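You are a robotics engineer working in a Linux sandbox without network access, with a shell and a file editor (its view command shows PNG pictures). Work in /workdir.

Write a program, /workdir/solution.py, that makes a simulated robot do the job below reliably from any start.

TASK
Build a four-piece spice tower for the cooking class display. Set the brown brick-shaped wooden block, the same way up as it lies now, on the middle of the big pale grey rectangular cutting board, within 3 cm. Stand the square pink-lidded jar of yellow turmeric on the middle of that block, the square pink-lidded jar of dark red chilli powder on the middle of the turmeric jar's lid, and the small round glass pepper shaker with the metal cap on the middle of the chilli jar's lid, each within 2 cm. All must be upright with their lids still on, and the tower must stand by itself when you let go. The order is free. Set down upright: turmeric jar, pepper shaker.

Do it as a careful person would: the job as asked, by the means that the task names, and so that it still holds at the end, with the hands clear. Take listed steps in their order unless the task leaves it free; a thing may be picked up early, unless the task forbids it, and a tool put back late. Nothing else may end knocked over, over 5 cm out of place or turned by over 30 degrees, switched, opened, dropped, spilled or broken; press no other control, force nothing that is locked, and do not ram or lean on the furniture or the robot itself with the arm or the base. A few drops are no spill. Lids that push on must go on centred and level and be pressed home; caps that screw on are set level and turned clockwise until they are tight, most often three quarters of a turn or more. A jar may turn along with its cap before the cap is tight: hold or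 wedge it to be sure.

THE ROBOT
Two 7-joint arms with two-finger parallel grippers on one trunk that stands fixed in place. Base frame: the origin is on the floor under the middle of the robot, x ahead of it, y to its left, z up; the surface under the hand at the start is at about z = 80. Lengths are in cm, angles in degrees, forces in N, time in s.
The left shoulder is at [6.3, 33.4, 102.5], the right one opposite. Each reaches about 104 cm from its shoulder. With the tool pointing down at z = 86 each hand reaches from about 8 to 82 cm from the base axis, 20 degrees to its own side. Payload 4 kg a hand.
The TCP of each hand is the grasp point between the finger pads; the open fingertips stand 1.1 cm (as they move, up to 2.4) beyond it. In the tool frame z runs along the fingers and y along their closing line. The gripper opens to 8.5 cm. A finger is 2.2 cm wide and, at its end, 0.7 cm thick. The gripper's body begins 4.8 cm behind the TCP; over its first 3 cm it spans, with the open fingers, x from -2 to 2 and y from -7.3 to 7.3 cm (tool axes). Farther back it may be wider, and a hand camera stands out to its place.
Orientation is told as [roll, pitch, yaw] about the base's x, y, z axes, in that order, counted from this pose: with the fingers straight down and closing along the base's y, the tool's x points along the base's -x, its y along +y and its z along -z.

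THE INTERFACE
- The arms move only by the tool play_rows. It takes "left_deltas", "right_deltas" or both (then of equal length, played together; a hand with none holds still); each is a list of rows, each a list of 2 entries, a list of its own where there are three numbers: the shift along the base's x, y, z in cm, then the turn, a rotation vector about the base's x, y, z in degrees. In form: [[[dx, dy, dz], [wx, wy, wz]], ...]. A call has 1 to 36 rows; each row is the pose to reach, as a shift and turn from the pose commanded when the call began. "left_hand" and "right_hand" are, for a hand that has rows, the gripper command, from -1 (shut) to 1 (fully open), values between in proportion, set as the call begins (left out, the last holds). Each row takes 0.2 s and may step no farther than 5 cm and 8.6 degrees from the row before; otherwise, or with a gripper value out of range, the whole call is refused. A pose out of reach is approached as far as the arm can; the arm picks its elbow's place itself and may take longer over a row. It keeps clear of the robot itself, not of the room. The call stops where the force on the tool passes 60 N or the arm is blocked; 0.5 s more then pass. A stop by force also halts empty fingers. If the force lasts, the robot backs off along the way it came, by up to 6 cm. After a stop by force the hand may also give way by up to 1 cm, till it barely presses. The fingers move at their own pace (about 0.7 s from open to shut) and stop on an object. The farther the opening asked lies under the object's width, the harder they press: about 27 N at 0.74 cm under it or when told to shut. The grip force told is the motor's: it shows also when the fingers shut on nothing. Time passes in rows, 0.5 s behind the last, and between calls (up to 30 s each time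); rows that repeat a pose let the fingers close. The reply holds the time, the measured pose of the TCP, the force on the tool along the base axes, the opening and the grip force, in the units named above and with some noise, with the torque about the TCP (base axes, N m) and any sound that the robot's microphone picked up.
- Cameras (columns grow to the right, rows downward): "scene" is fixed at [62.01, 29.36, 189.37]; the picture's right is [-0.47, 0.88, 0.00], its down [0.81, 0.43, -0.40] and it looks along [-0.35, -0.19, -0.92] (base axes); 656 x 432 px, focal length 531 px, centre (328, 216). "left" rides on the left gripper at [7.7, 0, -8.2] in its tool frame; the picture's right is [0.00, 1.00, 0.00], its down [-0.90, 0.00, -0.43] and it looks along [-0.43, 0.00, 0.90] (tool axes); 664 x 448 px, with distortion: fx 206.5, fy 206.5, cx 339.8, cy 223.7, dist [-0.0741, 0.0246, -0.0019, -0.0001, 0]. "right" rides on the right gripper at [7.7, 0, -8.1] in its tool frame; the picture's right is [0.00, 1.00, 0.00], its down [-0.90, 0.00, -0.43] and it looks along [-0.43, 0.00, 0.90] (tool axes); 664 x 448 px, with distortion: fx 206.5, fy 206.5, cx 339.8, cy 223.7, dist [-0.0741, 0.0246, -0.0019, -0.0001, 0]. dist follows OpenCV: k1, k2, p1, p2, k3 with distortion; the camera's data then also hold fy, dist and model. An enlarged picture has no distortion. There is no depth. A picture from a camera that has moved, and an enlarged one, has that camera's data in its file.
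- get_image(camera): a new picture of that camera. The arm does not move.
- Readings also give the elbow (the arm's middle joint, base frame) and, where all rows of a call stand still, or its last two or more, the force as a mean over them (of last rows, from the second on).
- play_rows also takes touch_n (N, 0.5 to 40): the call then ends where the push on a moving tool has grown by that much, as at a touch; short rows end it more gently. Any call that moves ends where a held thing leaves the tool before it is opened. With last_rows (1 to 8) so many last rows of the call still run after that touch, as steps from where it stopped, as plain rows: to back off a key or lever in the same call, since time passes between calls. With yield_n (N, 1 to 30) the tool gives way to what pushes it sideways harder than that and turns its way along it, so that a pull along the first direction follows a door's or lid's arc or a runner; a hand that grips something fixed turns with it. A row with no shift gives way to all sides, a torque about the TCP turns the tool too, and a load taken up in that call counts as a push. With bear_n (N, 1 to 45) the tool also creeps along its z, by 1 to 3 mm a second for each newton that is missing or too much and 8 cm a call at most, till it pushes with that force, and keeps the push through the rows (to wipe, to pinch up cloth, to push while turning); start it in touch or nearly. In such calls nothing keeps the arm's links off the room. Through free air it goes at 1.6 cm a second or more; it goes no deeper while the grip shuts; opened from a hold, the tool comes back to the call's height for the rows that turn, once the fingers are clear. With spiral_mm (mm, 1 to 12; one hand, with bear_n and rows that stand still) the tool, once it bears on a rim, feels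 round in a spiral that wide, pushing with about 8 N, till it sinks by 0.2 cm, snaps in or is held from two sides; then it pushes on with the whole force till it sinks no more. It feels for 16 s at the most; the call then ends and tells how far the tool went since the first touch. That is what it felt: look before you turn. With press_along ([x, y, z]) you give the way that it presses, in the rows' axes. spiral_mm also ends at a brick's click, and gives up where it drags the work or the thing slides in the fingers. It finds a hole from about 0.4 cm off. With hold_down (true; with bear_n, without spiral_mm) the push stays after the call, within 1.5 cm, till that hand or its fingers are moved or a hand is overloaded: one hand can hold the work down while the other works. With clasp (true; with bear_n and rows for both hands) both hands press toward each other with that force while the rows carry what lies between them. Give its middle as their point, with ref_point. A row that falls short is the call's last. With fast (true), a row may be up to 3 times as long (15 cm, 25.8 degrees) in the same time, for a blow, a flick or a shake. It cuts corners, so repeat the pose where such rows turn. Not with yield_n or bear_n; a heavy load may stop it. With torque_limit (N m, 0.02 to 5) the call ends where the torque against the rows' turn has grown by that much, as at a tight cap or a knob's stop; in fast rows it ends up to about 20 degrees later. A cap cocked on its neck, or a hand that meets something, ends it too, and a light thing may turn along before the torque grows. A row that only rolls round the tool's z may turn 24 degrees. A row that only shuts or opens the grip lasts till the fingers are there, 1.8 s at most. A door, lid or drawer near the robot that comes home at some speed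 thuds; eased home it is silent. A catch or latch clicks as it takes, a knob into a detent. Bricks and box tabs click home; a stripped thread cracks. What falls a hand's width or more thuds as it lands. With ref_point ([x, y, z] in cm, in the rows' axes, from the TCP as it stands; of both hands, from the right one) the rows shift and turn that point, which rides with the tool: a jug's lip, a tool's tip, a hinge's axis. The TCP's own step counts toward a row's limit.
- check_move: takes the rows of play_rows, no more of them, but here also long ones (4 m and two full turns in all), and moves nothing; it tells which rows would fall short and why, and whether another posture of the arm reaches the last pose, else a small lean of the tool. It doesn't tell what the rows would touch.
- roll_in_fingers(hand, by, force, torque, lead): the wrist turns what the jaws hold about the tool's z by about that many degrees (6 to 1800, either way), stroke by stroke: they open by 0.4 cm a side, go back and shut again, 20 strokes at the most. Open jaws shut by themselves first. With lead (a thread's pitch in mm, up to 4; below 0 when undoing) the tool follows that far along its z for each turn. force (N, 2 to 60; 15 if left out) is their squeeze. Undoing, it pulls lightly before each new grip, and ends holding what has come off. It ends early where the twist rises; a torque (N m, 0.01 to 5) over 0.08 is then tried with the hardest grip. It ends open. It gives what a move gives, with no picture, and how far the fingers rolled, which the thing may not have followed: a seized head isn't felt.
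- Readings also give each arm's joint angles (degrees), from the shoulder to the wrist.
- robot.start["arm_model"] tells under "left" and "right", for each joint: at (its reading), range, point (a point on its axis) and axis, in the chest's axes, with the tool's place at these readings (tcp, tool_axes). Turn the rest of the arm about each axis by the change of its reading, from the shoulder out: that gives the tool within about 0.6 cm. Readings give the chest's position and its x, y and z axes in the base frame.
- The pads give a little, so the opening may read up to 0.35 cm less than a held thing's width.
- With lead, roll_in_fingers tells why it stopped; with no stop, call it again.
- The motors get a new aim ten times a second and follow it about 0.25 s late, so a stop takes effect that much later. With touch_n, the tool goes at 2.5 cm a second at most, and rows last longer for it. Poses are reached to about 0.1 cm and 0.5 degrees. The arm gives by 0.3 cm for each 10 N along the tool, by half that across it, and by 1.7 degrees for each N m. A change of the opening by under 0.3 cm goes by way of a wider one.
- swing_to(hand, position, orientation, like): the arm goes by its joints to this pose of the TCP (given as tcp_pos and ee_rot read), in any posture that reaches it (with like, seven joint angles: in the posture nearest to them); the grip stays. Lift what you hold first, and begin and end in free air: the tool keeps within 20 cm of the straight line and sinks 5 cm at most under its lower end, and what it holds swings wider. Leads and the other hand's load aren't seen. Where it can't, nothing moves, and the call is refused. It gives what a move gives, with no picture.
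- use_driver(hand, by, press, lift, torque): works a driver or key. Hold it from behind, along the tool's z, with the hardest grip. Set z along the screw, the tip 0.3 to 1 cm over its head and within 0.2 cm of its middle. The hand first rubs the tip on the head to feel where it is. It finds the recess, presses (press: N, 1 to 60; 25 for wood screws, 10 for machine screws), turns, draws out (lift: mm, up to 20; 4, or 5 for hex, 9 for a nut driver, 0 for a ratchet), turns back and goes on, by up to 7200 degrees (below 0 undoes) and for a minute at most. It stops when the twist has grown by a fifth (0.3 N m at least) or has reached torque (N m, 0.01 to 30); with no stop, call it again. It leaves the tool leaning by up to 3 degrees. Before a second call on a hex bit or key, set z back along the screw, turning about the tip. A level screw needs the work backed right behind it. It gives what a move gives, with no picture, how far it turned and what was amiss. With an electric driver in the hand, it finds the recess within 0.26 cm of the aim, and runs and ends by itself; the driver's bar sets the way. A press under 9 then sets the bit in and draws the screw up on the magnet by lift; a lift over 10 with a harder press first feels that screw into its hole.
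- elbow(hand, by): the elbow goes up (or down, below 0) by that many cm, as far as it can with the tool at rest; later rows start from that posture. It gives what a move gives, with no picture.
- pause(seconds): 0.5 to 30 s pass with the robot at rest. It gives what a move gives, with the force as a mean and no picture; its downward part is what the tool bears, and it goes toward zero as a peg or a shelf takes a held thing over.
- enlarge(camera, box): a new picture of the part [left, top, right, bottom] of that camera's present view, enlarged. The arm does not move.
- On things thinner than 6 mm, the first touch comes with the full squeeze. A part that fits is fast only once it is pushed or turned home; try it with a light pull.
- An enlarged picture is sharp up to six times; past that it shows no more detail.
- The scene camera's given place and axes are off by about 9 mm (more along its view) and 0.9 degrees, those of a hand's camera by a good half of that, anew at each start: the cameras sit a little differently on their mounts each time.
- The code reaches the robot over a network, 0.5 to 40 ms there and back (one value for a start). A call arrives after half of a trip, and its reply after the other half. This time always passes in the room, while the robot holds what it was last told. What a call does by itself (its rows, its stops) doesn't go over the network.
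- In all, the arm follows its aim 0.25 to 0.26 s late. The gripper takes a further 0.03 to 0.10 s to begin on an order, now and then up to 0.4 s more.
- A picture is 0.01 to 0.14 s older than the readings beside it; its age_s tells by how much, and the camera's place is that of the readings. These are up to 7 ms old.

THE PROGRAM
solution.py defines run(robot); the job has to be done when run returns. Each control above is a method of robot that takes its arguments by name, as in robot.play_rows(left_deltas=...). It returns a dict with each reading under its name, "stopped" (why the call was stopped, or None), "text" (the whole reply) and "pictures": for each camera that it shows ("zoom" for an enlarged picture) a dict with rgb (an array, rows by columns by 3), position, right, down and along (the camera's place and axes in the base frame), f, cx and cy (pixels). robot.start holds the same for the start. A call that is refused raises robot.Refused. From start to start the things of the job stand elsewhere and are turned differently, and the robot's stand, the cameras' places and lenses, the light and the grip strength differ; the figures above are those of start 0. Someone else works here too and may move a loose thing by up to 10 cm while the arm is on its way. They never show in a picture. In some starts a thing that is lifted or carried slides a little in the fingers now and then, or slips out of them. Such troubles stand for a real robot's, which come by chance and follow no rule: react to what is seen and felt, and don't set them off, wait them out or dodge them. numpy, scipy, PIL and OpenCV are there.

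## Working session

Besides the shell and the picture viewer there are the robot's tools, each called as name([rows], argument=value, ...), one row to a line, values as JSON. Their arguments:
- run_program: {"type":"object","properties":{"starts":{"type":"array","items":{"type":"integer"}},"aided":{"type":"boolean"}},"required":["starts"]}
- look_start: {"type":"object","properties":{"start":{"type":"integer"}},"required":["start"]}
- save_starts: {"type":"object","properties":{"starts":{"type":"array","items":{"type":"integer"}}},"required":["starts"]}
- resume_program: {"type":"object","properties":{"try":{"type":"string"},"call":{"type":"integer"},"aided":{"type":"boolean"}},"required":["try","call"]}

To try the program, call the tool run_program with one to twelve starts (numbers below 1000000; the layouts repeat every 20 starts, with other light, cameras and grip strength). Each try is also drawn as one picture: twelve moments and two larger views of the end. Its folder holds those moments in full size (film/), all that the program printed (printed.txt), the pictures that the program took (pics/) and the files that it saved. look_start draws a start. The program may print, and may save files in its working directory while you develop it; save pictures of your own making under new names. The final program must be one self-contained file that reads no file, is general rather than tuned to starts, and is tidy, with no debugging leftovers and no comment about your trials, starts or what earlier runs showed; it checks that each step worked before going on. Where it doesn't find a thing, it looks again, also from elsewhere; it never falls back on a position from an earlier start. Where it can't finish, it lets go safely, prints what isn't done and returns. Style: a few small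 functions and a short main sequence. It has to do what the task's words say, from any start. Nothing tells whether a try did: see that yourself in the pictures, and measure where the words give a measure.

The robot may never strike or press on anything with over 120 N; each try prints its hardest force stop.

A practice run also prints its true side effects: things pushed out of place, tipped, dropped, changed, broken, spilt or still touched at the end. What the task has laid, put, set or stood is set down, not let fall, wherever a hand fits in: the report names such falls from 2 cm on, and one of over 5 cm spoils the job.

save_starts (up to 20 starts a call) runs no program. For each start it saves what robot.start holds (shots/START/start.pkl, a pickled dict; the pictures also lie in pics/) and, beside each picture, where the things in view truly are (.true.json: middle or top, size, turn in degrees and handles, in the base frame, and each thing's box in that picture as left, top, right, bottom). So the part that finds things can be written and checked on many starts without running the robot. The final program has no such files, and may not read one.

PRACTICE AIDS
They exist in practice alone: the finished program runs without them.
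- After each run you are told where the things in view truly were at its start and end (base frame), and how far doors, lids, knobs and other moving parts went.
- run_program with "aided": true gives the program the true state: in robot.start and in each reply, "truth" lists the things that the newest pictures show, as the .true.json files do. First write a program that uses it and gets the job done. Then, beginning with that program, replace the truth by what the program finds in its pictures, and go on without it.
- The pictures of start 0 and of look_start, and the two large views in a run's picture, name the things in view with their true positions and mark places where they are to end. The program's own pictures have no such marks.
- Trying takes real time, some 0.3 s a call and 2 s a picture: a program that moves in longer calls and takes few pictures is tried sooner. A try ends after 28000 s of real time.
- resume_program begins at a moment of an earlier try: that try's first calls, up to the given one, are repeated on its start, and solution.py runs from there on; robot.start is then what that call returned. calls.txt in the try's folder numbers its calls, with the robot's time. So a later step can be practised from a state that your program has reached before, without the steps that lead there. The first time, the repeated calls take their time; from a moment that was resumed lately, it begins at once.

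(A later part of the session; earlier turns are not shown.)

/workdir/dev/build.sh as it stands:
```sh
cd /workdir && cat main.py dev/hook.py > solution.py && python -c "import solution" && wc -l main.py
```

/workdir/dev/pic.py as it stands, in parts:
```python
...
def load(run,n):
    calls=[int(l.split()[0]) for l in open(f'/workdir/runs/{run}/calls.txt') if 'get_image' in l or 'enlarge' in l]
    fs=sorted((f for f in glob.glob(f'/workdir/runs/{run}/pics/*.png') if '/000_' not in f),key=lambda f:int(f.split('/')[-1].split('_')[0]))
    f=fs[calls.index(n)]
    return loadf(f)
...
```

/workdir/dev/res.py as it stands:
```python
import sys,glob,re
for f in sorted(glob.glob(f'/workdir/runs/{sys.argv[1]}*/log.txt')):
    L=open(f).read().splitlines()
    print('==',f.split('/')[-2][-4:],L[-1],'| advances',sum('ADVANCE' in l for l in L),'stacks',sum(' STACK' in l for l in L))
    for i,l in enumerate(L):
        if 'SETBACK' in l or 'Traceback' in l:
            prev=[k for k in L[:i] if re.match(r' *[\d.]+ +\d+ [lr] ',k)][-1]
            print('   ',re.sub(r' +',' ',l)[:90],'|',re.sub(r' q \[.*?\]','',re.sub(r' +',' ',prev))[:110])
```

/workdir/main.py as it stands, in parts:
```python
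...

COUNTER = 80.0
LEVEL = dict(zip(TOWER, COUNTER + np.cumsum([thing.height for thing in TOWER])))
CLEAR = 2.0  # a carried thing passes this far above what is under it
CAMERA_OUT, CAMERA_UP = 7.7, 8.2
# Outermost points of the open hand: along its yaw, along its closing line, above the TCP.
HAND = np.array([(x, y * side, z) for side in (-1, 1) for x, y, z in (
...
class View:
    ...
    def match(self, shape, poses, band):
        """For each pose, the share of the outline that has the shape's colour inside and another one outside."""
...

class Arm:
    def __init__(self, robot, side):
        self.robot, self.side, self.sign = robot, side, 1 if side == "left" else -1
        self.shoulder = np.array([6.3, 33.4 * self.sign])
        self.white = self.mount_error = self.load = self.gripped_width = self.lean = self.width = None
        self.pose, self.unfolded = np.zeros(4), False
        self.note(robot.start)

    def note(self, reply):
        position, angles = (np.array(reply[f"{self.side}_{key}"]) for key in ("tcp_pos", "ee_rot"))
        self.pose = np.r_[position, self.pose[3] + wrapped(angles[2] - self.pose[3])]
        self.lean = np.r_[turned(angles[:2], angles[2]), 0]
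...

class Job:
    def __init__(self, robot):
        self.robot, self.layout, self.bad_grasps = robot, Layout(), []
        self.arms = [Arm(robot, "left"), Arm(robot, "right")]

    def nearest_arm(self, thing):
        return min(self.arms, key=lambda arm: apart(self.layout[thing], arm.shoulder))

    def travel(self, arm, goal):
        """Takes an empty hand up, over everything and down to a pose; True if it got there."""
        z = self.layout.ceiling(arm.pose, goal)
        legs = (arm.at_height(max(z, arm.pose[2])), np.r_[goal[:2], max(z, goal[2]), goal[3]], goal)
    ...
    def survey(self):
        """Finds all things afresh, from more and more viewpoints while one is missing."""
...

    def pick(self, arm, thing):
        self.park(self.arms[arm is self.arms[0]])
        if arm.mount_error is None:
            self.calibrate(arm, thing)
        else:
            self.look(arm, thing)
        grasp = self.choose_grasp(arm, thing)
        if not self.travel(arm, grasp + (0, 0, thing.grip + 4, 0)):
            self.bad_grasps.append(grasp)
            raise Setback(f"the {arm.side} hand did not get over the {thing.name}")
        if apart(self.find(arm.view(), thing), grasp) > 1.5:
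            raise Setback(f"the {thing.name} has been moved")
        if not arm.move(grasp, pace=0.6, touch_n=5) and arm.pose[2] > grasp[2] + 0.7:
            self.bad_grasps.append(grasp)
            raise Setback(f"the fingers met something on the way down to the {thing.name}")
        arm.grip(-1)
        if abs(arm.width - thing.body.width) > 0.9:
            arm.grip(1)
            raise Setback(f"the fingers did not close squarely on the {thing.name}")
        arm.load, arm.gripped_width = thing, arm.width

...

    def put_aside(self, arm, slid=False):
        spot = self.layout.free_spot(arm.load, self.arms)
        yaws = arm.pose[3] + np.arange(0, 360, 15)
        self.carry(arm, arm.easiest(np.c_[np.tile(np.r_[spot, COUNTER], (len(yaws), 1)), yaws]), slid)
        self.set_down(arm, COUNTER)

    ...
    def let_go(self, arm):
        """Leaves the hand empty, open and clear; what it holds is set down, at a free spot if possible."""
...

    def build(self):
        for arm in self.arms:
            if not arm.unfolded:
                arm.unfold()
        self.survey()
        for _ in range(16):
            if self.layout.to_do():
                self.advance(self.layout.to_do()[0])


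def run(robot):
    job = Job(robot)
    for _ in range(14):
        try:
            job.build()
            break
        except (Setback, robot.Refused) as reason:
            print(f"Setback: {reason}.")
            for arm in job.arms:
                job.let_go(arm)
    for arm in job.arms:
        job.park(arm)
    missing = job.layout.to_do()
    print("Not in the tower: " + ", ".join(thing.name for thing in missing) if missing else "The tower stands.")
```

run_program(starts=[420,421,424,425,429,430,435,437], aided=true)

```text
start 420: the program ran to its end; ended at 363 s after 192 calls; force stops 0; side effects: none; picture: runs/019_start420/film.png
truly, at the start (base frame, cm): wooden display block middle [35.4, -6.8, 84.0], turned 90.0 degrees; board top [39.9, 41.9, 81.1], turned 98.0 degrees; turmeric jar middle [35.0, -22.0, 84.1], turned 90.0 degrees; chilli powder jar middle [60.0, -6.5, 83.5], turned 110.0 degrees; turmeric jar lid middle [35.0, -22.0, 87.6], turned 90.0 degrees; pepper shaker middle [50.0, -26.0, 82.6], turned 90.0 degrees; chilli powder jar lid middle [60.0, -6.5, 86.4], turned 110.0 degrees; shaker lid middle [50.0, -26.0, 84.9], turned 90.0 degrees
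truly, at the end (base frame, cm): wooden display block middle [40.4, 41.8, 85.1], turned 98.0 degrees; board top [39.9, 41.9, 81.1], turned 98.0 degrees; turmeric jar middle [40.6, 41.5, 93.2], turned 98.0 degrees; chilli powder jar middle [40.8, 41.2, 101.2], turned -171.0 degrees; turmeric jar lid middle [40.6, 41.5, 96.7], turned 98.0 degrees; pepper shaker middle [40.9, 41.2, 107.7], turned 129.0 degrees; chilli powder jar lid middle [40.8, 41.2, 104.1], turned -171.0 degrees; shaker lid middle [40.9, 41.2, 110.0], turned 129.0 degrees; plastic board middle [39.9, 41.9, 80.5], turned 98.0 degrees
The tower stands.

start 421: the program ran to its end; ended at 320 s after 167 calls; force stops 0; side effects: none; picture: runs/019_start421/film.png
truly, at the start (base frame, cm): wooden display block middle [24.8, -21.2, 84.0], turned 90.0 degrees; board top [38.5, 28.2, 81.1], turned -115.0 degrees; turmeric jar middle [35.0, -22.0, 84.1], turned 90.0 degrees; chilli powder jar middle [60.0, -6.5, 83.5], turned 110.0 degrees; turmeric jar lid middle [35.0, -22.0, 87.6], turned 90.0 degrees; pepper shaker middle [50.0, -26.0, 82.6], turned 90.0 degrees; chilli powder jar lid middle [60.0, -6.5, 86.4], turned 110.0 degrees; shaker lid middle [50.0, -26.0, 84.9], turned 90.0 degrees; plastic board middle [38.5, 28.2, 80.5], turned -115.0 degrees; spare gas stove middle [82.6, -48.5, 84.9], turned 0.0 degrees
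truly, at the end (base frame, cm): wooden display block middle [39.3, 28.2, 85.1], turned 155.0 degrees; board top [38.5, 28.2, 81.1], turned -115.0 degrees; turmeric jar middle [39.2, 28.2, 93.2], turned 64.0 degrees; chilli powder jar middle [39.0, 28.1, 101.2], turned 156.0 degrees; turmeric jar lid middle [39.2, 28.2, 96.7], turned 64.0 degrees; pepper shaker middle [38.8, 28.1, 107.7], turned 95.0 degrees; chilli powder jar lid middle [39.0, 28.1, 104.1], turned 156.0 degrees; shaker lid middle [38.8, 28.1, 110.0], turned 95.0 degrees
The tower stands.

start 424: the program ran to its end; ended at 452 s after 222 calls; force stops 0; side effects: none; picture: runs/019_start424/film.png
truly, at the start (base frame, cm): wooden display block middle [49.2, -15.2, 84.0], turned 90.0 degrees; board top [33.4, 52.8, 81.1], turned 112.0 degrees; turmeric jar middle [35.0, -22.0, 84.1], turned 90.0 degrees; chilli powder jar middle [60.0, -6.5, 83.5], turned 110.0 degrees; turmeric jar lid middle [35.0, -22.0, 87.6], turned 90.0 degrees; pepper shaker middle [50.0, -26.0, 82.6], turned 90.0 degrees; chilli powder jar lid middle [60.0, -6.5, 86.4], turned 110.0 degrees; shaker lid middle [50.0, -26.0, 84.9], turned 90.0 degrees
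truly, at the end (base frame, cm): wooden display block middle [33.5, 53.0, 85.1], turned -158.0 degrees; board top [33.4, 52.8, 81.1], turned 112.0 degrees; turmeric jar middle [33.6, 53.1, 93.2], turned 112.0 degrees; chilli powder jar middle [33.7, 53.3, 101.2], turned -157.0 degrees; pepper shaker middle [33.6, 53.3, 107.7], turned 143.0 degrees; chilli powder jar lid middle [33.7, 53.3, 104.1], turned -157.0 degrees; shaker lid middle [33.6, 53.3, 110.0], turned 143.0 degrees; plastic board middle [33.4, 52.8, 80.5], turned 112.0 degrees
Setback: the turmeric jar is not where it was.
The tower stands.

start 425: the program ran to its end; ended at 394 s after 210 calls; force stops 0; side effects: none; picture: runs/019_start425/film.png
truly, at the start (base frame, cm): wooden display block middle [58.0, -3.0, 84.0], turned 90.0 degrees; board top [49.6, 33.7, 81.1], turned 150.0 degrees; turmeric jar middle [45.0, -22.0, 84.1], turned 90.0 degrees; chilli powder jar middle [70.0, -6.5, 83.5], turned 110.0 degrees; turmeric jar lid middle [45.0, -22.0, 87.6], turned 90.0 degrees; pepper shaker middle [60.0, -26.0, 82.6], turned 90.0 degrees; chilli powder jar lid middle [70.0, -6.5, 86.4], turned 110.0 degrees; plastic board middle [49.6, 33.7, 80.5], turned 150.0 degrees; shaker lid middle [60.0, -26.0, 84.9], turned 90.0 degrees
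truly, at the end (base frame, cm): wooden display block middle [49.9, 33.8, 85.1], turned 150.0 degrees; board top [49.6, 33.7, 81.1], turned 150.0 degrees; turmeric jar middle [49.7, 33.8, 93.2], turned 61.0 degrees; chilli powder jar middle [49.5, 34.1, 101.2], turned 152.0 degrees; turmeric jar lid middle [49.7, 33.8, 96.7], turned 61.0 degrees; pepper shaker middle [49.9, 34.1, 107.7], turned 92.0 degrees; chilli powder jar lid middle [49.5, 34.1, 104.1], turned 152.0 degrees; shaker lid middle [49.9, 34.1, 110.0], turned 92.0 degrees; plastic board middle [49.6, 33.7, 80.5], turned 150.0 degrees
The tower stands.

start 429: the program ran to its end; ended at 462 s after 246 calls; force stops 0; side effects: none; picture: runs/019_start429/film.png
truly, at the start (base frame, cm): wooden display block middle [31.1, -21.2, 84.0], turned 90.0 degrees; board top [34.2, 37.4, 81.1], turned 93.0 degrees; turmeric jar middle [40.0, -22.0, 84.1], turned 90.0 degrees; chilli powder jar middle [65.0, -6.5, 83.5], turned 110.0 degrees; turmeric jar lid middle [40.0, -22.0, 87.6], turned 90.0 degrees; pepper shaker middle [55.0, -26.0, 82.6], turned 90.0 degrees; chilli powder jar lid middle [65.0, -6.5, 86.4], turned 110.0 degrees; shaker lid middle [55.0, -26.0, 84.9], turned 90.0 degrees; plastic board middle [34.2, 37.4, 80.5], turned 93.0 degrees; bamboo tray stand middle [84.8, 0.6, 92.3], turned 130.0 degrees
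truly, at the end (base frame, cm): wooden display block middle [34.5, 37.5, 85.1], turned -177.0 degrees; board top [34.2, 37.4, 81.1], turned 93.0 degrees; turmeric jar middle [34.2, 37.3, 93.2], turned 93.0 degrees; chilli powder jar middle [34.0, 37.1, 101.2], turned -176.0 degrees; turmeric jar lid middle [34.2, 37.3, 96.7], turned 93.0 degrees; pepper shaker middle [33.6, 37.1, 107.7], turned 119.0 degrees; chilli powder jar lid middle [34.0, 37.1, 104.1], turned -176.0 degrees; shaker lid middle [33.6, 37.1, 110.0], turned 119.0 degrees; plastic board middle [34.2, 37.4, 80.5], turned 93.0 degrees
Setback: the chilli jar has slid in the fingers.
Setback: the pepper shaker has slid in the fingers.
The tower stands.

start 430: the program ran to its end; ended at 309 s after 177 calls; force stops 0; side effects: none; picture: runs/019_start430/film.png
truly, at the start (base frame, cm): wooden display block middle [51.3, 5.9, 84.0], turned 90.0 degrees; board top [44.2, 33.5, 81.1], turned 12.0 degrees; turmeric jar middle [40.0, -17.0, 84.1], turned 90.0 degrees; chilli powder jar middle [65.0, -1.5, 83.5], turned 110.0 degrees; turmeric jar lid middle [40.0, -17.0, 87.6], turned 90.0 degrees; pepper shaker middle [55.0, -21.0, 82.6], turned 90.0 degrees; chilli powder jar lid middle [65.0, -1.5, 86.4], turned 110.0 degrees; shaker lid middle [55.0, -21.0, 84.9], turned 90.0 degrees; plastic board middle [44.2, 33.5, 80.5], turned 12.0 degrees
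truly, at the end (base frame, cm): wooden display block middle [44.1, 33.3, 85.1], turned 102.0 degrees; board top [44.2, 33.5, 81.1], turned 12.0 degrees; turmeric jar middle [43.9, 32.9, 93.2], turned -168.0 degrees; chilli powder jar middle [43.9, 32.9, 101.2], turned -167.0 degrees; turmeric jar lid middle [43.9, 32.9, 96.7], turned -168.0 degrees; pepper shaker middle [43.5, 32.8, 107.7], turned 121.0 degrees; chilli powder jar lid middle [43.9, 32.9, 104.1], turned -167.0 degrees; shaker lid middle [43.5, 32.8, 110.0], turned 121.0 degrees; plastic board middle [44.2, 33.5, 80.5], turned 12.0 degrees
truly, parts that move: spare gas stove cartridge lid turns from 0 (shut) to 105 (open) degrees: -0 at the start, -0 to -0 on the way, -0 at the end
The tower stands.

start 435: the program ran to its end; ended at 320 s after 165 calls; force stops 0; side effects: none; picture: runs/019_start435/film.png
truly, at the start (base frame, cm): wooden display block middle [28.8, -9.3, 84.0], turned 90.0 degrees; board top [55.8, 35.4, 81.1], turned 15.0 degrees; turmeric jar middle [40.0, -22.0, 84.1], turned 90.0 degrees; chilli powder jar middle [65.0, -6.5, 83.5], turned 110.0 degrees; turmeric jar lid middle [40.0, -22.0, 87.6], turned 90.0 degrees; pepper shaker middle [55.0, -26.0, 82.6], turned 90.0 degrees; chilli powder jar lid middle [65.0, -6.5, 86.4], turned 110.0 degrees; shaker lid middle [55.0, -26.0, 84.9], turned 90.0 degrees; plastic board middle [55.8, 35.4, 80.5], turned 15.0 degrees
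truly, at the end (base frame, cm): wooden display block middle [55.9, 36.2, 85.1], turned 105.0 degrees; board top [55.8, 35.4, 81.1], turned 15.0 degrees; turmeric jar middle [55.9, 36.3, 93.2], turned 104.0 degrees; chilli powder jar middle [56.2, 36.4, 101.2], turned -162.0 degrees; turmeric jar lid middle [55.9, 36.3, 96.7], turned 104.0 degrees; pepper shaker middle [56.1, 36.5, 107.7], turned 47.0 degrees; chilli powder jar lid middle [56.2, 36.4, 104.1], turned -162.0 degrees; shaker lid middle [56.1, 36.5, 110.0], turned 47.0 degrees
The tower stands.

start 437: the program ran to its end; ended at 372 s after 209 calls; force stops 0; side effects: none; picture: runs/019_start437/film.png
truly, at the start (base frame, cm): wooden display block middle [41.5, -9.1, 84.0], turned 90.0 degrees; board top [45.4, 24.7, 81.1], turned 61.0 degrees; turmeric jar middle [40.0, -27.0, 84.1], turned 90.0 degrees; chilli powder jar middle [65.0, -11.5, 83.5], turned 110.0 degrees; turmeric jar lid middle [40.0, -27.0, 87.6], turned 90.0 degrees; pepper shaker middle [55.0, -31.0, 82.6], turned 90.0 degrees; chilli powder jar lid middle [65.0, -11.5, 86.4], turned 110.0 degrees; shaker lid middle [55.0, -31.0, 84.9], turned 90.0 degrees; plastic board middle [45.4, 24.7, 80.5], turned 61.0 degrees
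truly, at the end (base frame, cm): wooden display block middle [45.4, 24.9, 85.1], turned 152.0 degrees; board top [45.4, 24.7, 81.1], turned 61.0 degrees; turmeric jar middle [45.5, 25.0, 93.2], turned 151.0 degrees; chilli powder jar middle [45.7, 24.9, 101.2], turned 152.0 degrees; turmeric jar lid middle [45.5, 25.0, 96.7], turned 151.0 degrees; pepper shaker middle [45.5, 25.2, 107.7], turned 107.0 degrees; chilli powder jar lid middle [45.7, 24.9, 104.1], turned 152.0 degrees; shaker lid middle [45.5, 25.2, 110.0], turned 107.0 degrees
Setback: the pepper shaker is not where it was.
The tower stands.
```

```bash
cd /workdir && python dev/res.py 019; grep -E "FAKE|hold|ADVANCE|find|SURVEY" runs/019_start435/log.txt | cut -c1-170 | tail -42
```

```text
== t420  363.4 END cpu 39.6 | advances 8 stacks 5
== t421  320.3 END cpu 29.4 | advances 7 stacks 4
== t424  452.2 END cpu 61.9 | advances 10 stacks 5
     186.8 SETBACK find the turmeric jar is not where it was |  186.8 87 r [ 25.54 -8.72 101.37] [ 0.2 0.1 119.9] F [ 0.4 -0.7 -0.9] w 8.53 {} 
== t425  393.6 END cpu 47.5 | advances 9 stacks 5
== t429  462.0 END cpu 67.2 | advances 10 stacks 6
     235.9 SETBACK check_hold the chilli jar has slid in the fingers |  235.9 118 r [65.25 -6.29 87.01] [ 0.1 -0.1 -72.5] F [0.2 0.3 0.5] w 6.82 {} 
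     392.3 SETBACK check_hold the pepper shaker has slid in the fingers |  392.3 205 l [44.85 0.15 85.95] [ 0.2 -0.4 135.2] F [ 0.6 -0.2 -0.5] w 4.45 {} 
== t430  308.6 END cpu 38.9 | advances 7 stacks 5
== t435  320.0 END cpu 28.2 | advances 7 stacks 4
== t437  371.9 END cpu 52.9 | advances 9 stacks 5
     313.0 SETBACK find the pepper shaker is not where it was |  313.0 170 l [30.61 8.52 98.4 ] [ 0.4 0. 135.2] F [-1.2 0. 0.3] w 8.51 {} 
 126.2 ADVANCE turmeric jar
 126.2 FAKE MOVE turmeric jar [-1.71  6.89]
 133.0   find turmeric jar [45.4   0.01 88.6  -0.02] 0.98 ERR [ 0.1   0.01  0.   -0.02] tilt 0
 134.3   find turmeric jar [ 45.3    0.06  88.6  -88.59] 0.98 ERR [0.   0.06 0.   1.41] tilt 0
 136.8   find turmeric jar [ 45.27  -0.14  88.6  -85.42] 0.99 ERR [-0.03 -0.14  0.    4.58] tilt 0
 143.3   hold turmeric jar ERR [ 0.06 -0.02  0.17  1.6 ] tilt 0
 155.1   hold turmeric jar ERR [0.07 0.   0.19 0.9 ] tilt 0
 156.3   hold turmeric jar ERR [0.04 0.   0.14 0.8 ] tilt 0
 156.3   find wooden block [ 56.02  36.15  89.1  105.76] 0.79 ERR [ 0.12 -0.05  0.    0.76] tilt 0
 165.7   find turmeric jar [ 55.97  36.39  97.7  -75.  ] 0.99 ERR [0.07 0.09 0.   1.  ] tilt 0
 165.7 ADVANCE chilli jar
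 165.7 FAKE MOVE chilli jar [-5.29  6.92]
 171.3   find chilli jar [ 64.81  -6.5   87.4  -72.76] 0.98 ERR [-0.19  0.    0.   -2.76] tilt 0
 172.7   find chilli jar [ 64.91  -6.56  87.4  -72.45] 0.98 ERR [-0.09 -0.06  0.   -2.45] tilt 0
 176.9   find chilli jar [ 64.94  -6.44  87.4  -71.54] 0.89 ERR [-0.06  0.06  0.   -1.54] tilt 0
 183.1   hold chilli jar ERR [ 0.04 -0.07  0.08 -2.5 ] tilt 1
 198.4 ADVANCE chilli jar
 198.4 FAKE MOVE chilli jar [4.45 6.39]
 206.1   find chilli jar [ 45.19   0.34  87.4  -68.51] 0.98 ERR [0.19 0.24 0.   1.49] tilt 0
 207.4   find chilli jar [ 45.01   0.22  87.4  -73.16] 0.98 ERR [ 0.01  0.12  0.   -3.16] tilt 0
 210.1   find chilli jar [ 44.93   0.05  87.4  -71.45] 0.97 ERR [-0.07 -0.05  0.   -1.45] tilt 0
 217.2   hold chilli jar ERR [-0.06  0.09  0.15 -2.3 ] tilt 0
 229.1   hold chilli jar ERR [-0.13 -0.05  0.13 -2.1 ] tilt 0
 230.7   hold chilli jar ERR [-0.12 -0.05  0.13 -2.2 ] tilt 0
 230.7   find turmeric jar [ 56.04  36.1   97.7  -73.91] 0.67 ERR [ 0.14 -0.2   0.    2.09] tilt 0
 239.1   find chilli jar [ 56.22  36.52 105.1  -73.07] 0.97 ERR [ 0.02  0.12  0.   -1.07] tilt 0
 239.1 ADVANCE pepper shaker
 239.1 FAKE MOVE pepper shaker [-3.79  5.78]
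 243.3   find pepper shaker [ 54.99 -26.17  85.5    0.  ] 0.88 ERR [-0.01 -0.17  0.    0.  ] tilt 0
 244.5   find pepper shaker [ 54.96 -26.09  85.5    0.  ] 0.89 ERR [-0.04 -0.09  0.    0.  ] tilt 0
 247.4   find pepper shaker [ 54.88 -26.13  85.5    0.  ] 0.73 ERR [-0.12 -0.13  0.    0.  ] tilt 0
 253.6   hold pepper shaker ERR [-0.06  0.    0.05  1.1 ] tilt 0
 271.4 ADVANCE pepper shaker
 271.4 FAKE MOVE pepper shaker [-2.13  4.6 ]
 280.6   find pepper shaker [45.12  0.15 85.5   0.  ] 0.85 ERR [0.12 0.05 0.   1.  ] tilt 0
 281.8   find pepper shaker [45.06  0.12 85.5   0.  ] 0.88 ERR [0.06 0.02 0.   1.  ] tilt 0
 284.0   find pepper shaker [44.83  0.06 85.5   0.  ] 0.87 ERR [-0.17 -0.04  0.    1.  ] tilt 0
 290.5   hold pepper shaker ERR [0.   0.01 0.04 0.1 ] tilt 0
 304.6   hold pepper shaker ERR [-0.02  0.07 -0.01  0.6 ] tilt 0
 306.6   hold pepper shaker ERR [0.   0.01 0.02 0.  ] tilt 0
 306.6   find chilli jar [ 55.76  36.33 105.1  -76.45] 0.61 ERR [-0.44 -0.07  0.   -4.45] tilt 0
 317.6   find pepper shaker [ 56.19  36.59 110.6    0.  ] 0.92 ERR [ 0.09  0.09  0.   -2.  ] tilt 0
```

```bash
cd /workdir && ls runs | cut -c1-3 | sort | uniq -c | tr '\n' ' '; echo; grep -E "tilt ([4-9]|[1-9][0-9])" runs/*/log.txt | cut -c1-190 | head -50; echo; grep -h "SETBACK" runs/*/log.txt | sed 's/^ *[0-9.]* //' | sort | uniq -c | sort -rn
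```

```text
      1 002       4 003       6 004       4 005       8 006       2 007       8 008       8 009      12 015      12 016      10 017      10 018       8 019 
runs/009_start203/log.txt: 363.5   seen wooden block [40.47  4.88 88.   97.2 ] ERR [ 0.27 -0.53 -1.4   2.2 ] tilt 7
runs/009_start203/log.txt: 371.4   find wooden block [39.47  4.88 88.   95.1 ] 0.98 ERR [-0.13 -0.53 -1.4   0.1 ] tilt 7
runs/009_start203/log.txt: 373.6   find wooden block [39.66  5.09 88.   93.31] 0.64 ERR [ 0.06 -0.31 -1.4  -1.69] tilt 7
runs/009_start203/log.txt: 395.0   seen wooden block [39.47  4.88 88.   95.1 ] ERR [ 0.17 -0.53 -1.4   0.1 ] tilt 7
runs/009_start203/log.txt: 404.4   find wooden block [39.22  4.88 88.   95.1 ] 0.98 ERR [-0.08 -0.53 -1.4   0.1 ] tilt 7
runs/009_start203/log.txt: 406.6   find wooden block [39.34  5.03 88.   93.01] 0.74 ERR [ 0.04 -0.37 -1.4  -1.99] tilt 7
runs/009_start203/log.txt: 429.0   seen wooden block [39.22  4.88 88.   95.1 ] ERR [-0.08 -0.33 -1.4   0.1 ] tilt 7
runs/009_start203/log.txt: 438.1   find wooden block [39.41  4.75 88.   93.61] 0.99 ERR [ 0.11 -0.45 -1.4  -1.39] tilt 7
runs/009_start203/log.txt: 440.6   find wooden block [39.47  4.91 88.   92.71] 0.7 ERR [ 0.17 -0.29 -1.4  -2.29] tilt 7
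runs/009_start203/log.txt: 447.5   hold wooden block [-0.01  0.2  -0.25  0.  ] 0.33 ERR [ 0.03 -0.26 -0.97 -0.3 ] tilt 7

     31 SETBACK stack the left hand was held up or lost its load
     15 SETBACK check_hold the turmeric jar has slid in the fingers
     14 SETBACK find the wooden block is not where it was
     14 SETBACK check_hold the pepper shaker has slid in the fingers
     13 SETBACK look the right hand was held up or lost its load
     11 SETBACK put_aside the right hand was held up or lost its load
     11 SETBACK check_hold the chilli jar has slid in the fingers
      7 SETBACK look the cutting board keeps moving
      7 SETBACK find the chilli jar is not where it was
      6 SETBACK find the turmeric jar is not where it was
      6 SETBACK find the cutting board is not where it was
      6 SETBACK advance the cutting board is nowhere to be seen
      5 SETBACK put_aside true slide
      3 SETBACK stack true slide
      3 SETBACK check_hold the wooden block has slid in the fingers
      2 SETBACK put_aside the left hand was held up or lost its load
      2 SETBACK pick the fingers did not close squarely on the wooden block
      2 SETBACK find the pepper shaker is not where it was
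      1 SETBACK true slide [-0.35 -0.25 -3.14  0.  ]
      1 SETBACK true slide [-0.34  0.01 -3.12  0.  ]
      1 SETBACK true slide [-0.17  0.03 -3.08  0.  ]
      1 SETBACK true slide [-0.09  0.01 -3.16  0.  ]
      1 SETBACK true slide [ 0.19 -0.04 -3.09  0.  ]
      1 SETBACK true slide [ 0.14  0.03 -2.95  0.  ]
      1 SETBACK true slide [ 0.1  -0.51 -2.26  0.  ]
      1 SETBACK true slide [ 0.07 -0.02 -3.06  0.  ]
      1 SETBACK stack the chilli jar has been moved
      1 SETBACK pick the fingers met something on the way down to the turmeric jar
```

```bash
cd /workdir && cat > dev/slipstat.py <<'E'
import re,glob,numpy as np
ev=[];gate=[]
for f in sorted(glob.glob('runs/*/log.txt')):
    L=open(f).read().splitlines(); held=None; name=None
    for l in L:
        m=re.match(r' *([\d.]+) PICK \w+ (.*)',l)
        if m: name=m.group(2)
        m=re.match(r' *([\d.]+) +\d+ ([lr]) \[(.*?)\].* w ([\d.]+) q \[.*?\] (\{.*?\}) ?(.*)',l)
        if not m: continue
        t=float(m.group(1)); p=np.array(m.group(3).split(),float); o=m.group(5)
        if "_hand': -1" in o: held=dict(t=t,p=p,d=0,side=m.group(2),g=0); continue
        if "_hand': 1" in o: held=None
        if held and m.group(2)==held['side']:
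            d=np.linalg.norm(p-held['p'])
            if p[2]>93 and not held['g']: held['g']=1; gate.append((held['d'],name))
            held['d']+=d; held['p']=p
            if m.group(6).startswith('stopped') and "'touch_n': 3" not in o:
                ev.append((round(held['d'],1),round(t-held['t'],1),p[2],name,f[5:17])); held=None
for e in sorted(ev): print(e)
g=np.array([x[0] for x in gate]); print(len(g),np.percentile(g,[0,10,25,50,75,100]))
E
python dev/slipstat.py
```

```text
(np.float64(2.0), 2.4, np.float64(88.48), 'wooden block', '009_start203')
(np.float64(2.8), 2.6, np.float64(88.45), 'wooden block', '009_start203')
(np.float64(4.0), 2.8, np.float64(88.34), 'turmeric jar', '016_start310')
(np.float64(4.0), 4.4, np.float64(88.39), 'wooden block', '009_start203')
(np.float64(5.8), 3.8, np.float64(86.97), 'chilli jar', '009_start215')
(np.float64(6.0), 4.4, np.float64(87.23), 'chilli jar', '008_start215')
(np.float64(6.1), 4.0, np.float64(88.57), 'wooden block', '017_start404')
(np.float64(6.3), 3.7, np.float64(88.44), 'wooden block', '016_start337')
(np.float64(6.3), 4.5, np.float64(88.54), 'wooden block', '009_start203')
(np.float64(6.4), 4.0, np.float64(86.17), 'pepper shaker', '015_start364')
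(np.float64(7.0), 4.6, np.float64(86.01), 'pepper shaker', '016_start364')
(np.float64(7.6), 4.3, np.float64(88.14), 'turmeric jar', '016_start337')
(np.float64(7.6), 4.5, np.float64(88.41), 'wooden block', '015_start320')
(np.float64(7.9), 4.7, np.float64(88.23), 'turmeric jar', '015_start379')
(np.float64(8.5), 5.4, np.float64(85.94), 'pepper shaker', '016_start310')
(np.float64(9.2), 5.1, np.float64(88.38), 'turmeric jar', '015_start364')
(np.float64(9.6), 6.1, np.float64(88.46), 'wooden block', '008_start203')
(np.float64(9.7), 5.1, np.float64(85.99), 'pepper shaker', '017_start409')
(np.float64(10.0), 5.3, np.float64(86.07), 'pepper shaker', '017_start409')
(np.float64(10.0), 5.9, np.float64(87.1), 'chilli jar', '008_start204')
(np.float64(10.5), 6.3, np.float64(88.55), 'wooden block', '016_start397')
(np.float64(10.7), 6.3, np.float64(87.1), 'chilli jar', '008_start215')
(np.float64(11.9), 6.7, np.float64(88.52), 'wooden block', '009_start207')
(np.float64(12.1), 7.1, np.float64(88.19), 'turmeric jar', '015_start320')
(np.float64(13.1), 6.5, np.float64(88.1), 'turmeric jar', '017_start405')
(np.float64(13.3), 6.5, np.float64(88.29), 'turmeric jar', '016_start307')
(np.float64(13.3), 7.0, np.float64(86.04), 'pepper shaker', '016_start310')
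(np.float64(15.1), 7.8, np.float64(88.15), 'turmeric jar', '017_start405')
(np.float64(16.1), 8.6, np.float64(88.24), 'wooden block', '008_start203')
(np.float64(16.2), 7.9, np.float64(86.02), 'pepper shaker', '018_start414')
(np.float64(17.7), 9.1, np.float64(88.26), 'turmeric jar', '009_start215')
(np.float64(24.2), 11.7, np.float64(88.57), 'wooden block', '018_start415')
(np.float64(24.7), 11.5, np.float64(88.4), 'wooden block', '015_start376')
(np.float64(29.3), 13.5, np.float64(88.38), 'wooden block', '009_start215')
(np.float64(30.7), 14.4, np.float64(88.39), 'wooden block', '017_start404')
(np.float64(32.7), 14.7, np.float64(88.56), 'wooden block', '017_start405')
(np.float64(34.1), 16.6, np.float64(88.39), 'wooden block', '009_start205')
(np.float64(34.9), 15.9, np.float64(88.4), 'wooden block', '015_start379')
(np.float64(53.4), 23.4, np.float64(88.47), 'wooden block', '009_start207')
203 [ 0.         16.69766485 21.4377241  27.2793421  30.29670436 58.81842143]
```

```bash
cd /workdir && python - <<'E'
import pickle,glob,numpy as np
np.set_printoptions(suppress=True,precision=1,linewidth=200)
for k in (0,1,4):
  for n in (300+k,320+k,340+k,360+k):
    s=pickle.load(open(f'shots/{n}/start.pkl','rb'))
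    print(n,np.array(s['left_tcp_pos']),np.array(s['right_tcp_pos']),np.array(s['right_joint angles']))
E
```

```text
300 [ 45.4   7.3 109.5] [ 40.  -22.8 111.5] [-42.   25.1 -88.2  86.4  25.2  92.4 135.1]
320 [ 36.9   7.5 115.9] [ 39.1 -24.2 117.2] [-44.4  18.1 -83.1  77.5  18.2  99.7 144.9]
340 [ 37.2   5.6 115.7] [ 38.6 -25.  114. ] [-49.3  24.8 -95.   84.7  24.9  96.9 137. ]
360 [ 45.2   8.3 110.7] [ 38.9 -24.5 116.3] [-28.    7.  -48.8  80.1   5.3  95.3 160. ]
301 [ 54.2   3.7 110.4] [ 39.3 -37.5 113.3] [105.8 -31.9  72.6  89.2  30.8  99.7 149.7]
321 [ 53.9   6.7 107.1] [ 43.6 -38.1 113.2] [  50.2   20.9   85.1   82.7  -20.9   95.1 -147.4]
341 [ 45.    9.3 111. ] [ 43.7 -32.3 111.5] [-51.7  31.4 -90.2  82.8  31.7  96.2 145.3]
361 [ 45.8   4.2 117.9] [ 40.  -36.8 116.4] [  64.1   10.1   86.3   82.5  -10.2   96.6 -159.1]
304 [ 44.   13.4 110.1] [ 39.8 -23.1 116.4] [-29.   10.5 -55.9  77.9   8.7  96.  154.5]
324 [ 44.   13.4 109. ] [ 37.7 -26.4 116.9] [121.1 -26.9  71.9  84.   26.3 103.4 135.3]
344 [ 35.8  11.6 115.6] [ 41.  -20.8 117.1] [-19.4  12.9 -50.9  73.7  10.1  97.9 150.6]
364 [ 45.    9.7 104.9] [ 45.7 -29.4 108. ] [-44.   33.4 -84.5  85.   33.2  91.1 141.3]
```

```bash
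cd /workdir && python - <<'E'
import pickle,glob,numpy as np
np.set_printoptions(suppress=True,precision=0,linewidth=200)
ran={int(d.split('start')[1]) for d in glob.glob('runs/*') if int(d[5:8])>=4}
rows=[]
for d in glob.glob('shots/*'):
    n=int(d[6:]); s=pickle.load(open(d+'/start.pkl','rb')); q=np.array(s['right_joint angles']); l=np.array(s['left_joint angles'])
    if q[0]>20 or q[0]<-70 or l[0]<0: rows.append((q[0],n,n in ran,q,l))
for r in sorted(rows,key=lambda r:r[0]): print(*r[1:])
E
for f in runs/01[5-9]*/log.txt; do sed -n '3p' $f | grep -o "q \[.*\]"; done | awk '{print}' | tr -d '[]q' | awk '$1>20||$1<-70' | head -30
```

```text
3 False [-125.  -20.  -91.   84.  -20.   95. -148.] [ 24.  37. -16.  47.   9.  97. 144.]
326 False [-46.  38. -91.  88.  38.  92. 137.] [ -1.  19. -39.  81.  12.  84. 142.]
332 False [-42.  19. -81.  85.  19.  92. 143.] [-25.  17. -63.  78.  15.  94. 144.]
5 False [-39.  23. -84.  83.  23.  94. 137.] [ -8.  17. -44.  80.  12.  88. 145.]
375 False [-24.  12. -54.  74.  10.  99. 152.] [ -0.  19. -39.  79.  12.  86. 142.]
12 True [-20.  14. -54.  77.  12.  94. 148.] [-12.  15. -47.  77.  11.  92. 147.]
373 False [-16.  12. -46.  74.   9.  98. 152.] [ -1.  14. -33.  75.   7.  94. 150.]
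310 True [ -3.  14. -36.  74.   8.  94. 149.] [ -3.  10. -28.  76.   5.  95. 156.]
10 False [ 11.   3. -22.  81.   1.  95. 147.] [ -3.  16. -39.  78.  10.  89. 146.]
370 False [ 25.   6. -10.  80.   1.  94. 145.] [  0.  19. -39.  75.  12.  90. 142.]
397 True [  25.   23.   61.   79.  -20.   89. -146.] [ 49.  14.  12.  70.  -3.  96. 141.]
379 True [ 32.   5.  -2.  79.   0.  96. 147.] [  3.  13. -25.  82.   6.  87. 152.]
335 False [  34.   24.   66.   79.  -22.   90. -150.] [ 15.   9. -26.  79.   4.  93. 140.]
371 False [  36.   21.   68.   81.  -19.   91. -150.] [ 27.  23. -11.  67.   4.  90. 143.]
348 False [  38.   23.   67.   79.  -21.   92. -153.] [ 34.  26.  -3.  52.   2. 102. 143.]
329 True [  46.   23.   81.   86.  -23.   90. -145.] [ 12.  20. -26.  69.   9.  93. 143.]
16 False [  49.   22.   79.   91.  -22.   85. -149.] [ 16.  22. -23.  75.   8.  86. 142.]
321 False [  50.   21.   85.   83.  -21.   95. -147.] [ 16.  36. -27.  55.  16.  92. 142.]
361 False [  64.   10.   86.   82.  -10.   97. -159.] [ 31.  27. -10.  47.   5. 106. 141.]
317 False [102. -21.  68.  91.  20.  97. 146.] [ 26.  38. -13.  46.   8.  97. 144.]
311 False [103. -18.  71.  88.  17.  98. 149.] [ 40.  14.  -1.  75.   0.  91. 139.]
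301 False [106. -32.  73.  89.  31. 100. 150.] [ 25.  38. -16.  42.  10. 100. 144.]
349 False [111. -25.  69.  90.  23.  99. 140.] [ 20.  22. -20.  69.   7.  90. 142.]
382 False [112. -22.  71.  85.  22. 102. 143.] [ 21.  24. -20.  69.   8.  88. 140.]
17 False [112. -37.  69.  88.  36. 105. 142.] [ 22.  36. -17.  52.  10.  93. 144.]
369 False [113. -35.  76.  94.  34.  94. 144.] [ 33.  27.  -7.  47.   3. 106. 142.]
306 False [113. -24.  71.  89.  23.  99. 140.] [ 16.  21. -23.  72.   8.  89. 143.]
342 False [114. -34.  74.  85.  33. 103. 145.] [ 18.  22. -20.  76.   8.  84. 142.]
351 False [114. -35.  77.  92.  34.  96. 144.] [ 12.  20. -26.  76.   9.  85. 142.]
356 False [115. -24.  71.  84.  23. 103. 140.] [ 41.  15.  -1.  65.   0. 100. 138.]
1 False [115. -34.  74.  85.  34. 103. 144.] [ 24.  13. -20.  76.   4.  91. 136.]
381 False [115. -30.  81.  85.  30.  98. 149.] [ 31.  31. -17.  43.   9. 108. 137.]
377 True [116. -35.  75.  88.  35. 101. 143.] [ 41.  14.   0.  72.  -0.  95. 139.]
362 False [117. -34.  76.  86.  34. 101. 144.] [  2.  21. -39.  81.  13.  83. 140.]
343 False [117. -38.  76.  92.  36.  97. 140.] [ 40.  13.  -1.  74.   0.  93. 139.]
9 True [117. -37.  75.  89.  36. 100. 141.] [ 41.  13.   0.  74.  -0.  92. 140.]
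357 False [118. -37.  76.  91.  36.  97. 140.] [ 16.  21. -22.  70.   8.  91. 143.]
303 False [119. -38.  77.  92.  37.  96. 139.] [ 26.  23. -12.  65.   5.  92. 143.]
384 False [119. -28.  73.  93.  26.  95. 135.] [ 18.  21. -21.  69.   7.  91. 142.]
308 False [120. -40.  76.  94.  39.  96. 137.] [ 27.  24. -11.  63.   5.  94. 142.]
15 True [120. -36.  76.  86.  36. 101. 141.] [ 27.  23. -11.  60.   4.  97. 143.]
363 False [121. -36.  76.  84.  36. 103. 141.] [ 34.  27.  -4.  47.   2. 106. 143.]
324 False [121. -27.  72.  84.  26. 103. 135.] [  3.  19. -35.  79.  11.  85. 143.]
11 False [122. -17.  87.  86.  17.  94. 146.] [ 28.  26. -15.  52.   7. 102. 140.]
367 True [122. -30.  72.  92.  28.  97. 132.] [ 36.  15.  -8.  67.   2.  98. 137.]
391 False [123. -30.  70.  88.  29. 101. 131.] [ 17.  12. -27.  74.   5.  96. 137.]
313 False [124. -17.  87.  81.  18. 100. 146.] [ 13.  20. -25.  69.   8.  93. 144.]
8 False [126. -30.  71.  85.  30. 104. 130.] [ 16.  21. -23.  72.   8.  88. 142.]
376 True [127. -32.  72.  90.  31.  99. 128.] [ 38.  13.  -2.  72.   0.  95. 139.]
388 False [127. -31.  72.  85.  30. 103. 130.] [ 23.  22. -16.  66.   6.  92. 143.]
395 False [128. -31.  73.  88.  30. 101. 129.] [ 11.  19. -26.  70.   8.  93. 144.]
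345 False [135. -21.  91.  78.  21. 101. 140.] [ 17.  22. -23.  76.   8.  83. 141.]
 123 -29  72  86  28 103 133
 128 -31  72  84  30 104 130
 117 -34  74  81  34 106 145
  32   5  -2  79   0  96 147
   44   16   74   77  -15   98 -153
   44   21   81   75  -22  100 -147
   22   23   61   66  -20  101 -147
 124 -30  70  86  29 104 131
 118 -30  67  88  28 104 133
   70    9   94   85   -9   96 -157
 123 -28  72  85  28 102 133
 112 -32  73  83  32 105 148
   47   19   75   75  -19   99 -156
 119 -23  76  85  23 100 140
 118 -33  75  80  34 106 145
   24   19   60   71  -17   99 -148
 125 -27  74  82  27 104 134
 114 -24  71  87  23 100 140
 111 -31  74  83  31 104 149
```

```bash
cd /workdir && python - <<'E'
s=open('main.py').read()
def rep(a,b):
    global s
    assert s.count(a)==1,a
    s=s.replace(a,b)
rep('''    for _ in range(14):
        try:
            job.build()
            break
        except (Setback, robot.Refused) as reason:
            print(f"Setback: {reason}.")
            for arm in job.arms:
                job.let_go(arm)
''','''    for _ in range(ATTEMPTS):
        try:
            job.build()
            break
        except (Setback, robot.Refused) as reason:
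            print(f"Setback: {reason}.")
            for arm in job.arms:
                job.let_go(arm)
    else:
        job.survey()
''')
rep('''COUNTER = 80.0
''','''ATTEMPTS = 20
COUNTER = 80.0
''')
rep('''CAMERA_OUT, CAMERA_UP = 7.7, 8.2
''','''CAMERA_OUT, CAMERA_UP = 7.7, 8.2  # from the TCP to the hand's camera
''')
rep('''class Arm:
''','''class Arm:
    """One arm with its fingers down, its camera and what it holds."""

''')
rep('''class Job:
''','''class Job:
    """The steps of the job; each raises Setback if it did not work."""

''')
rep('''    def pick(self, arm, thing):
''','''    def pick(self, arm, thing):
        """Grips a thing from above, after a last look that it is still there."""
''')
rep('''    def put_aside(self, arm, slid=False):
''','''    def put_aside(self, arm, slid=False):
        """Sets the load down where it is in nobody's way and either hand can take it."""
''')
rep('''    def build(self):
''','''    def build(self):
        """Looks round, then works on the lowest thing that is not in its place until none is left."""
''')
open('main.py','w').write(s)
E
sh dev/build.sh
```

```text
598 main.py
```

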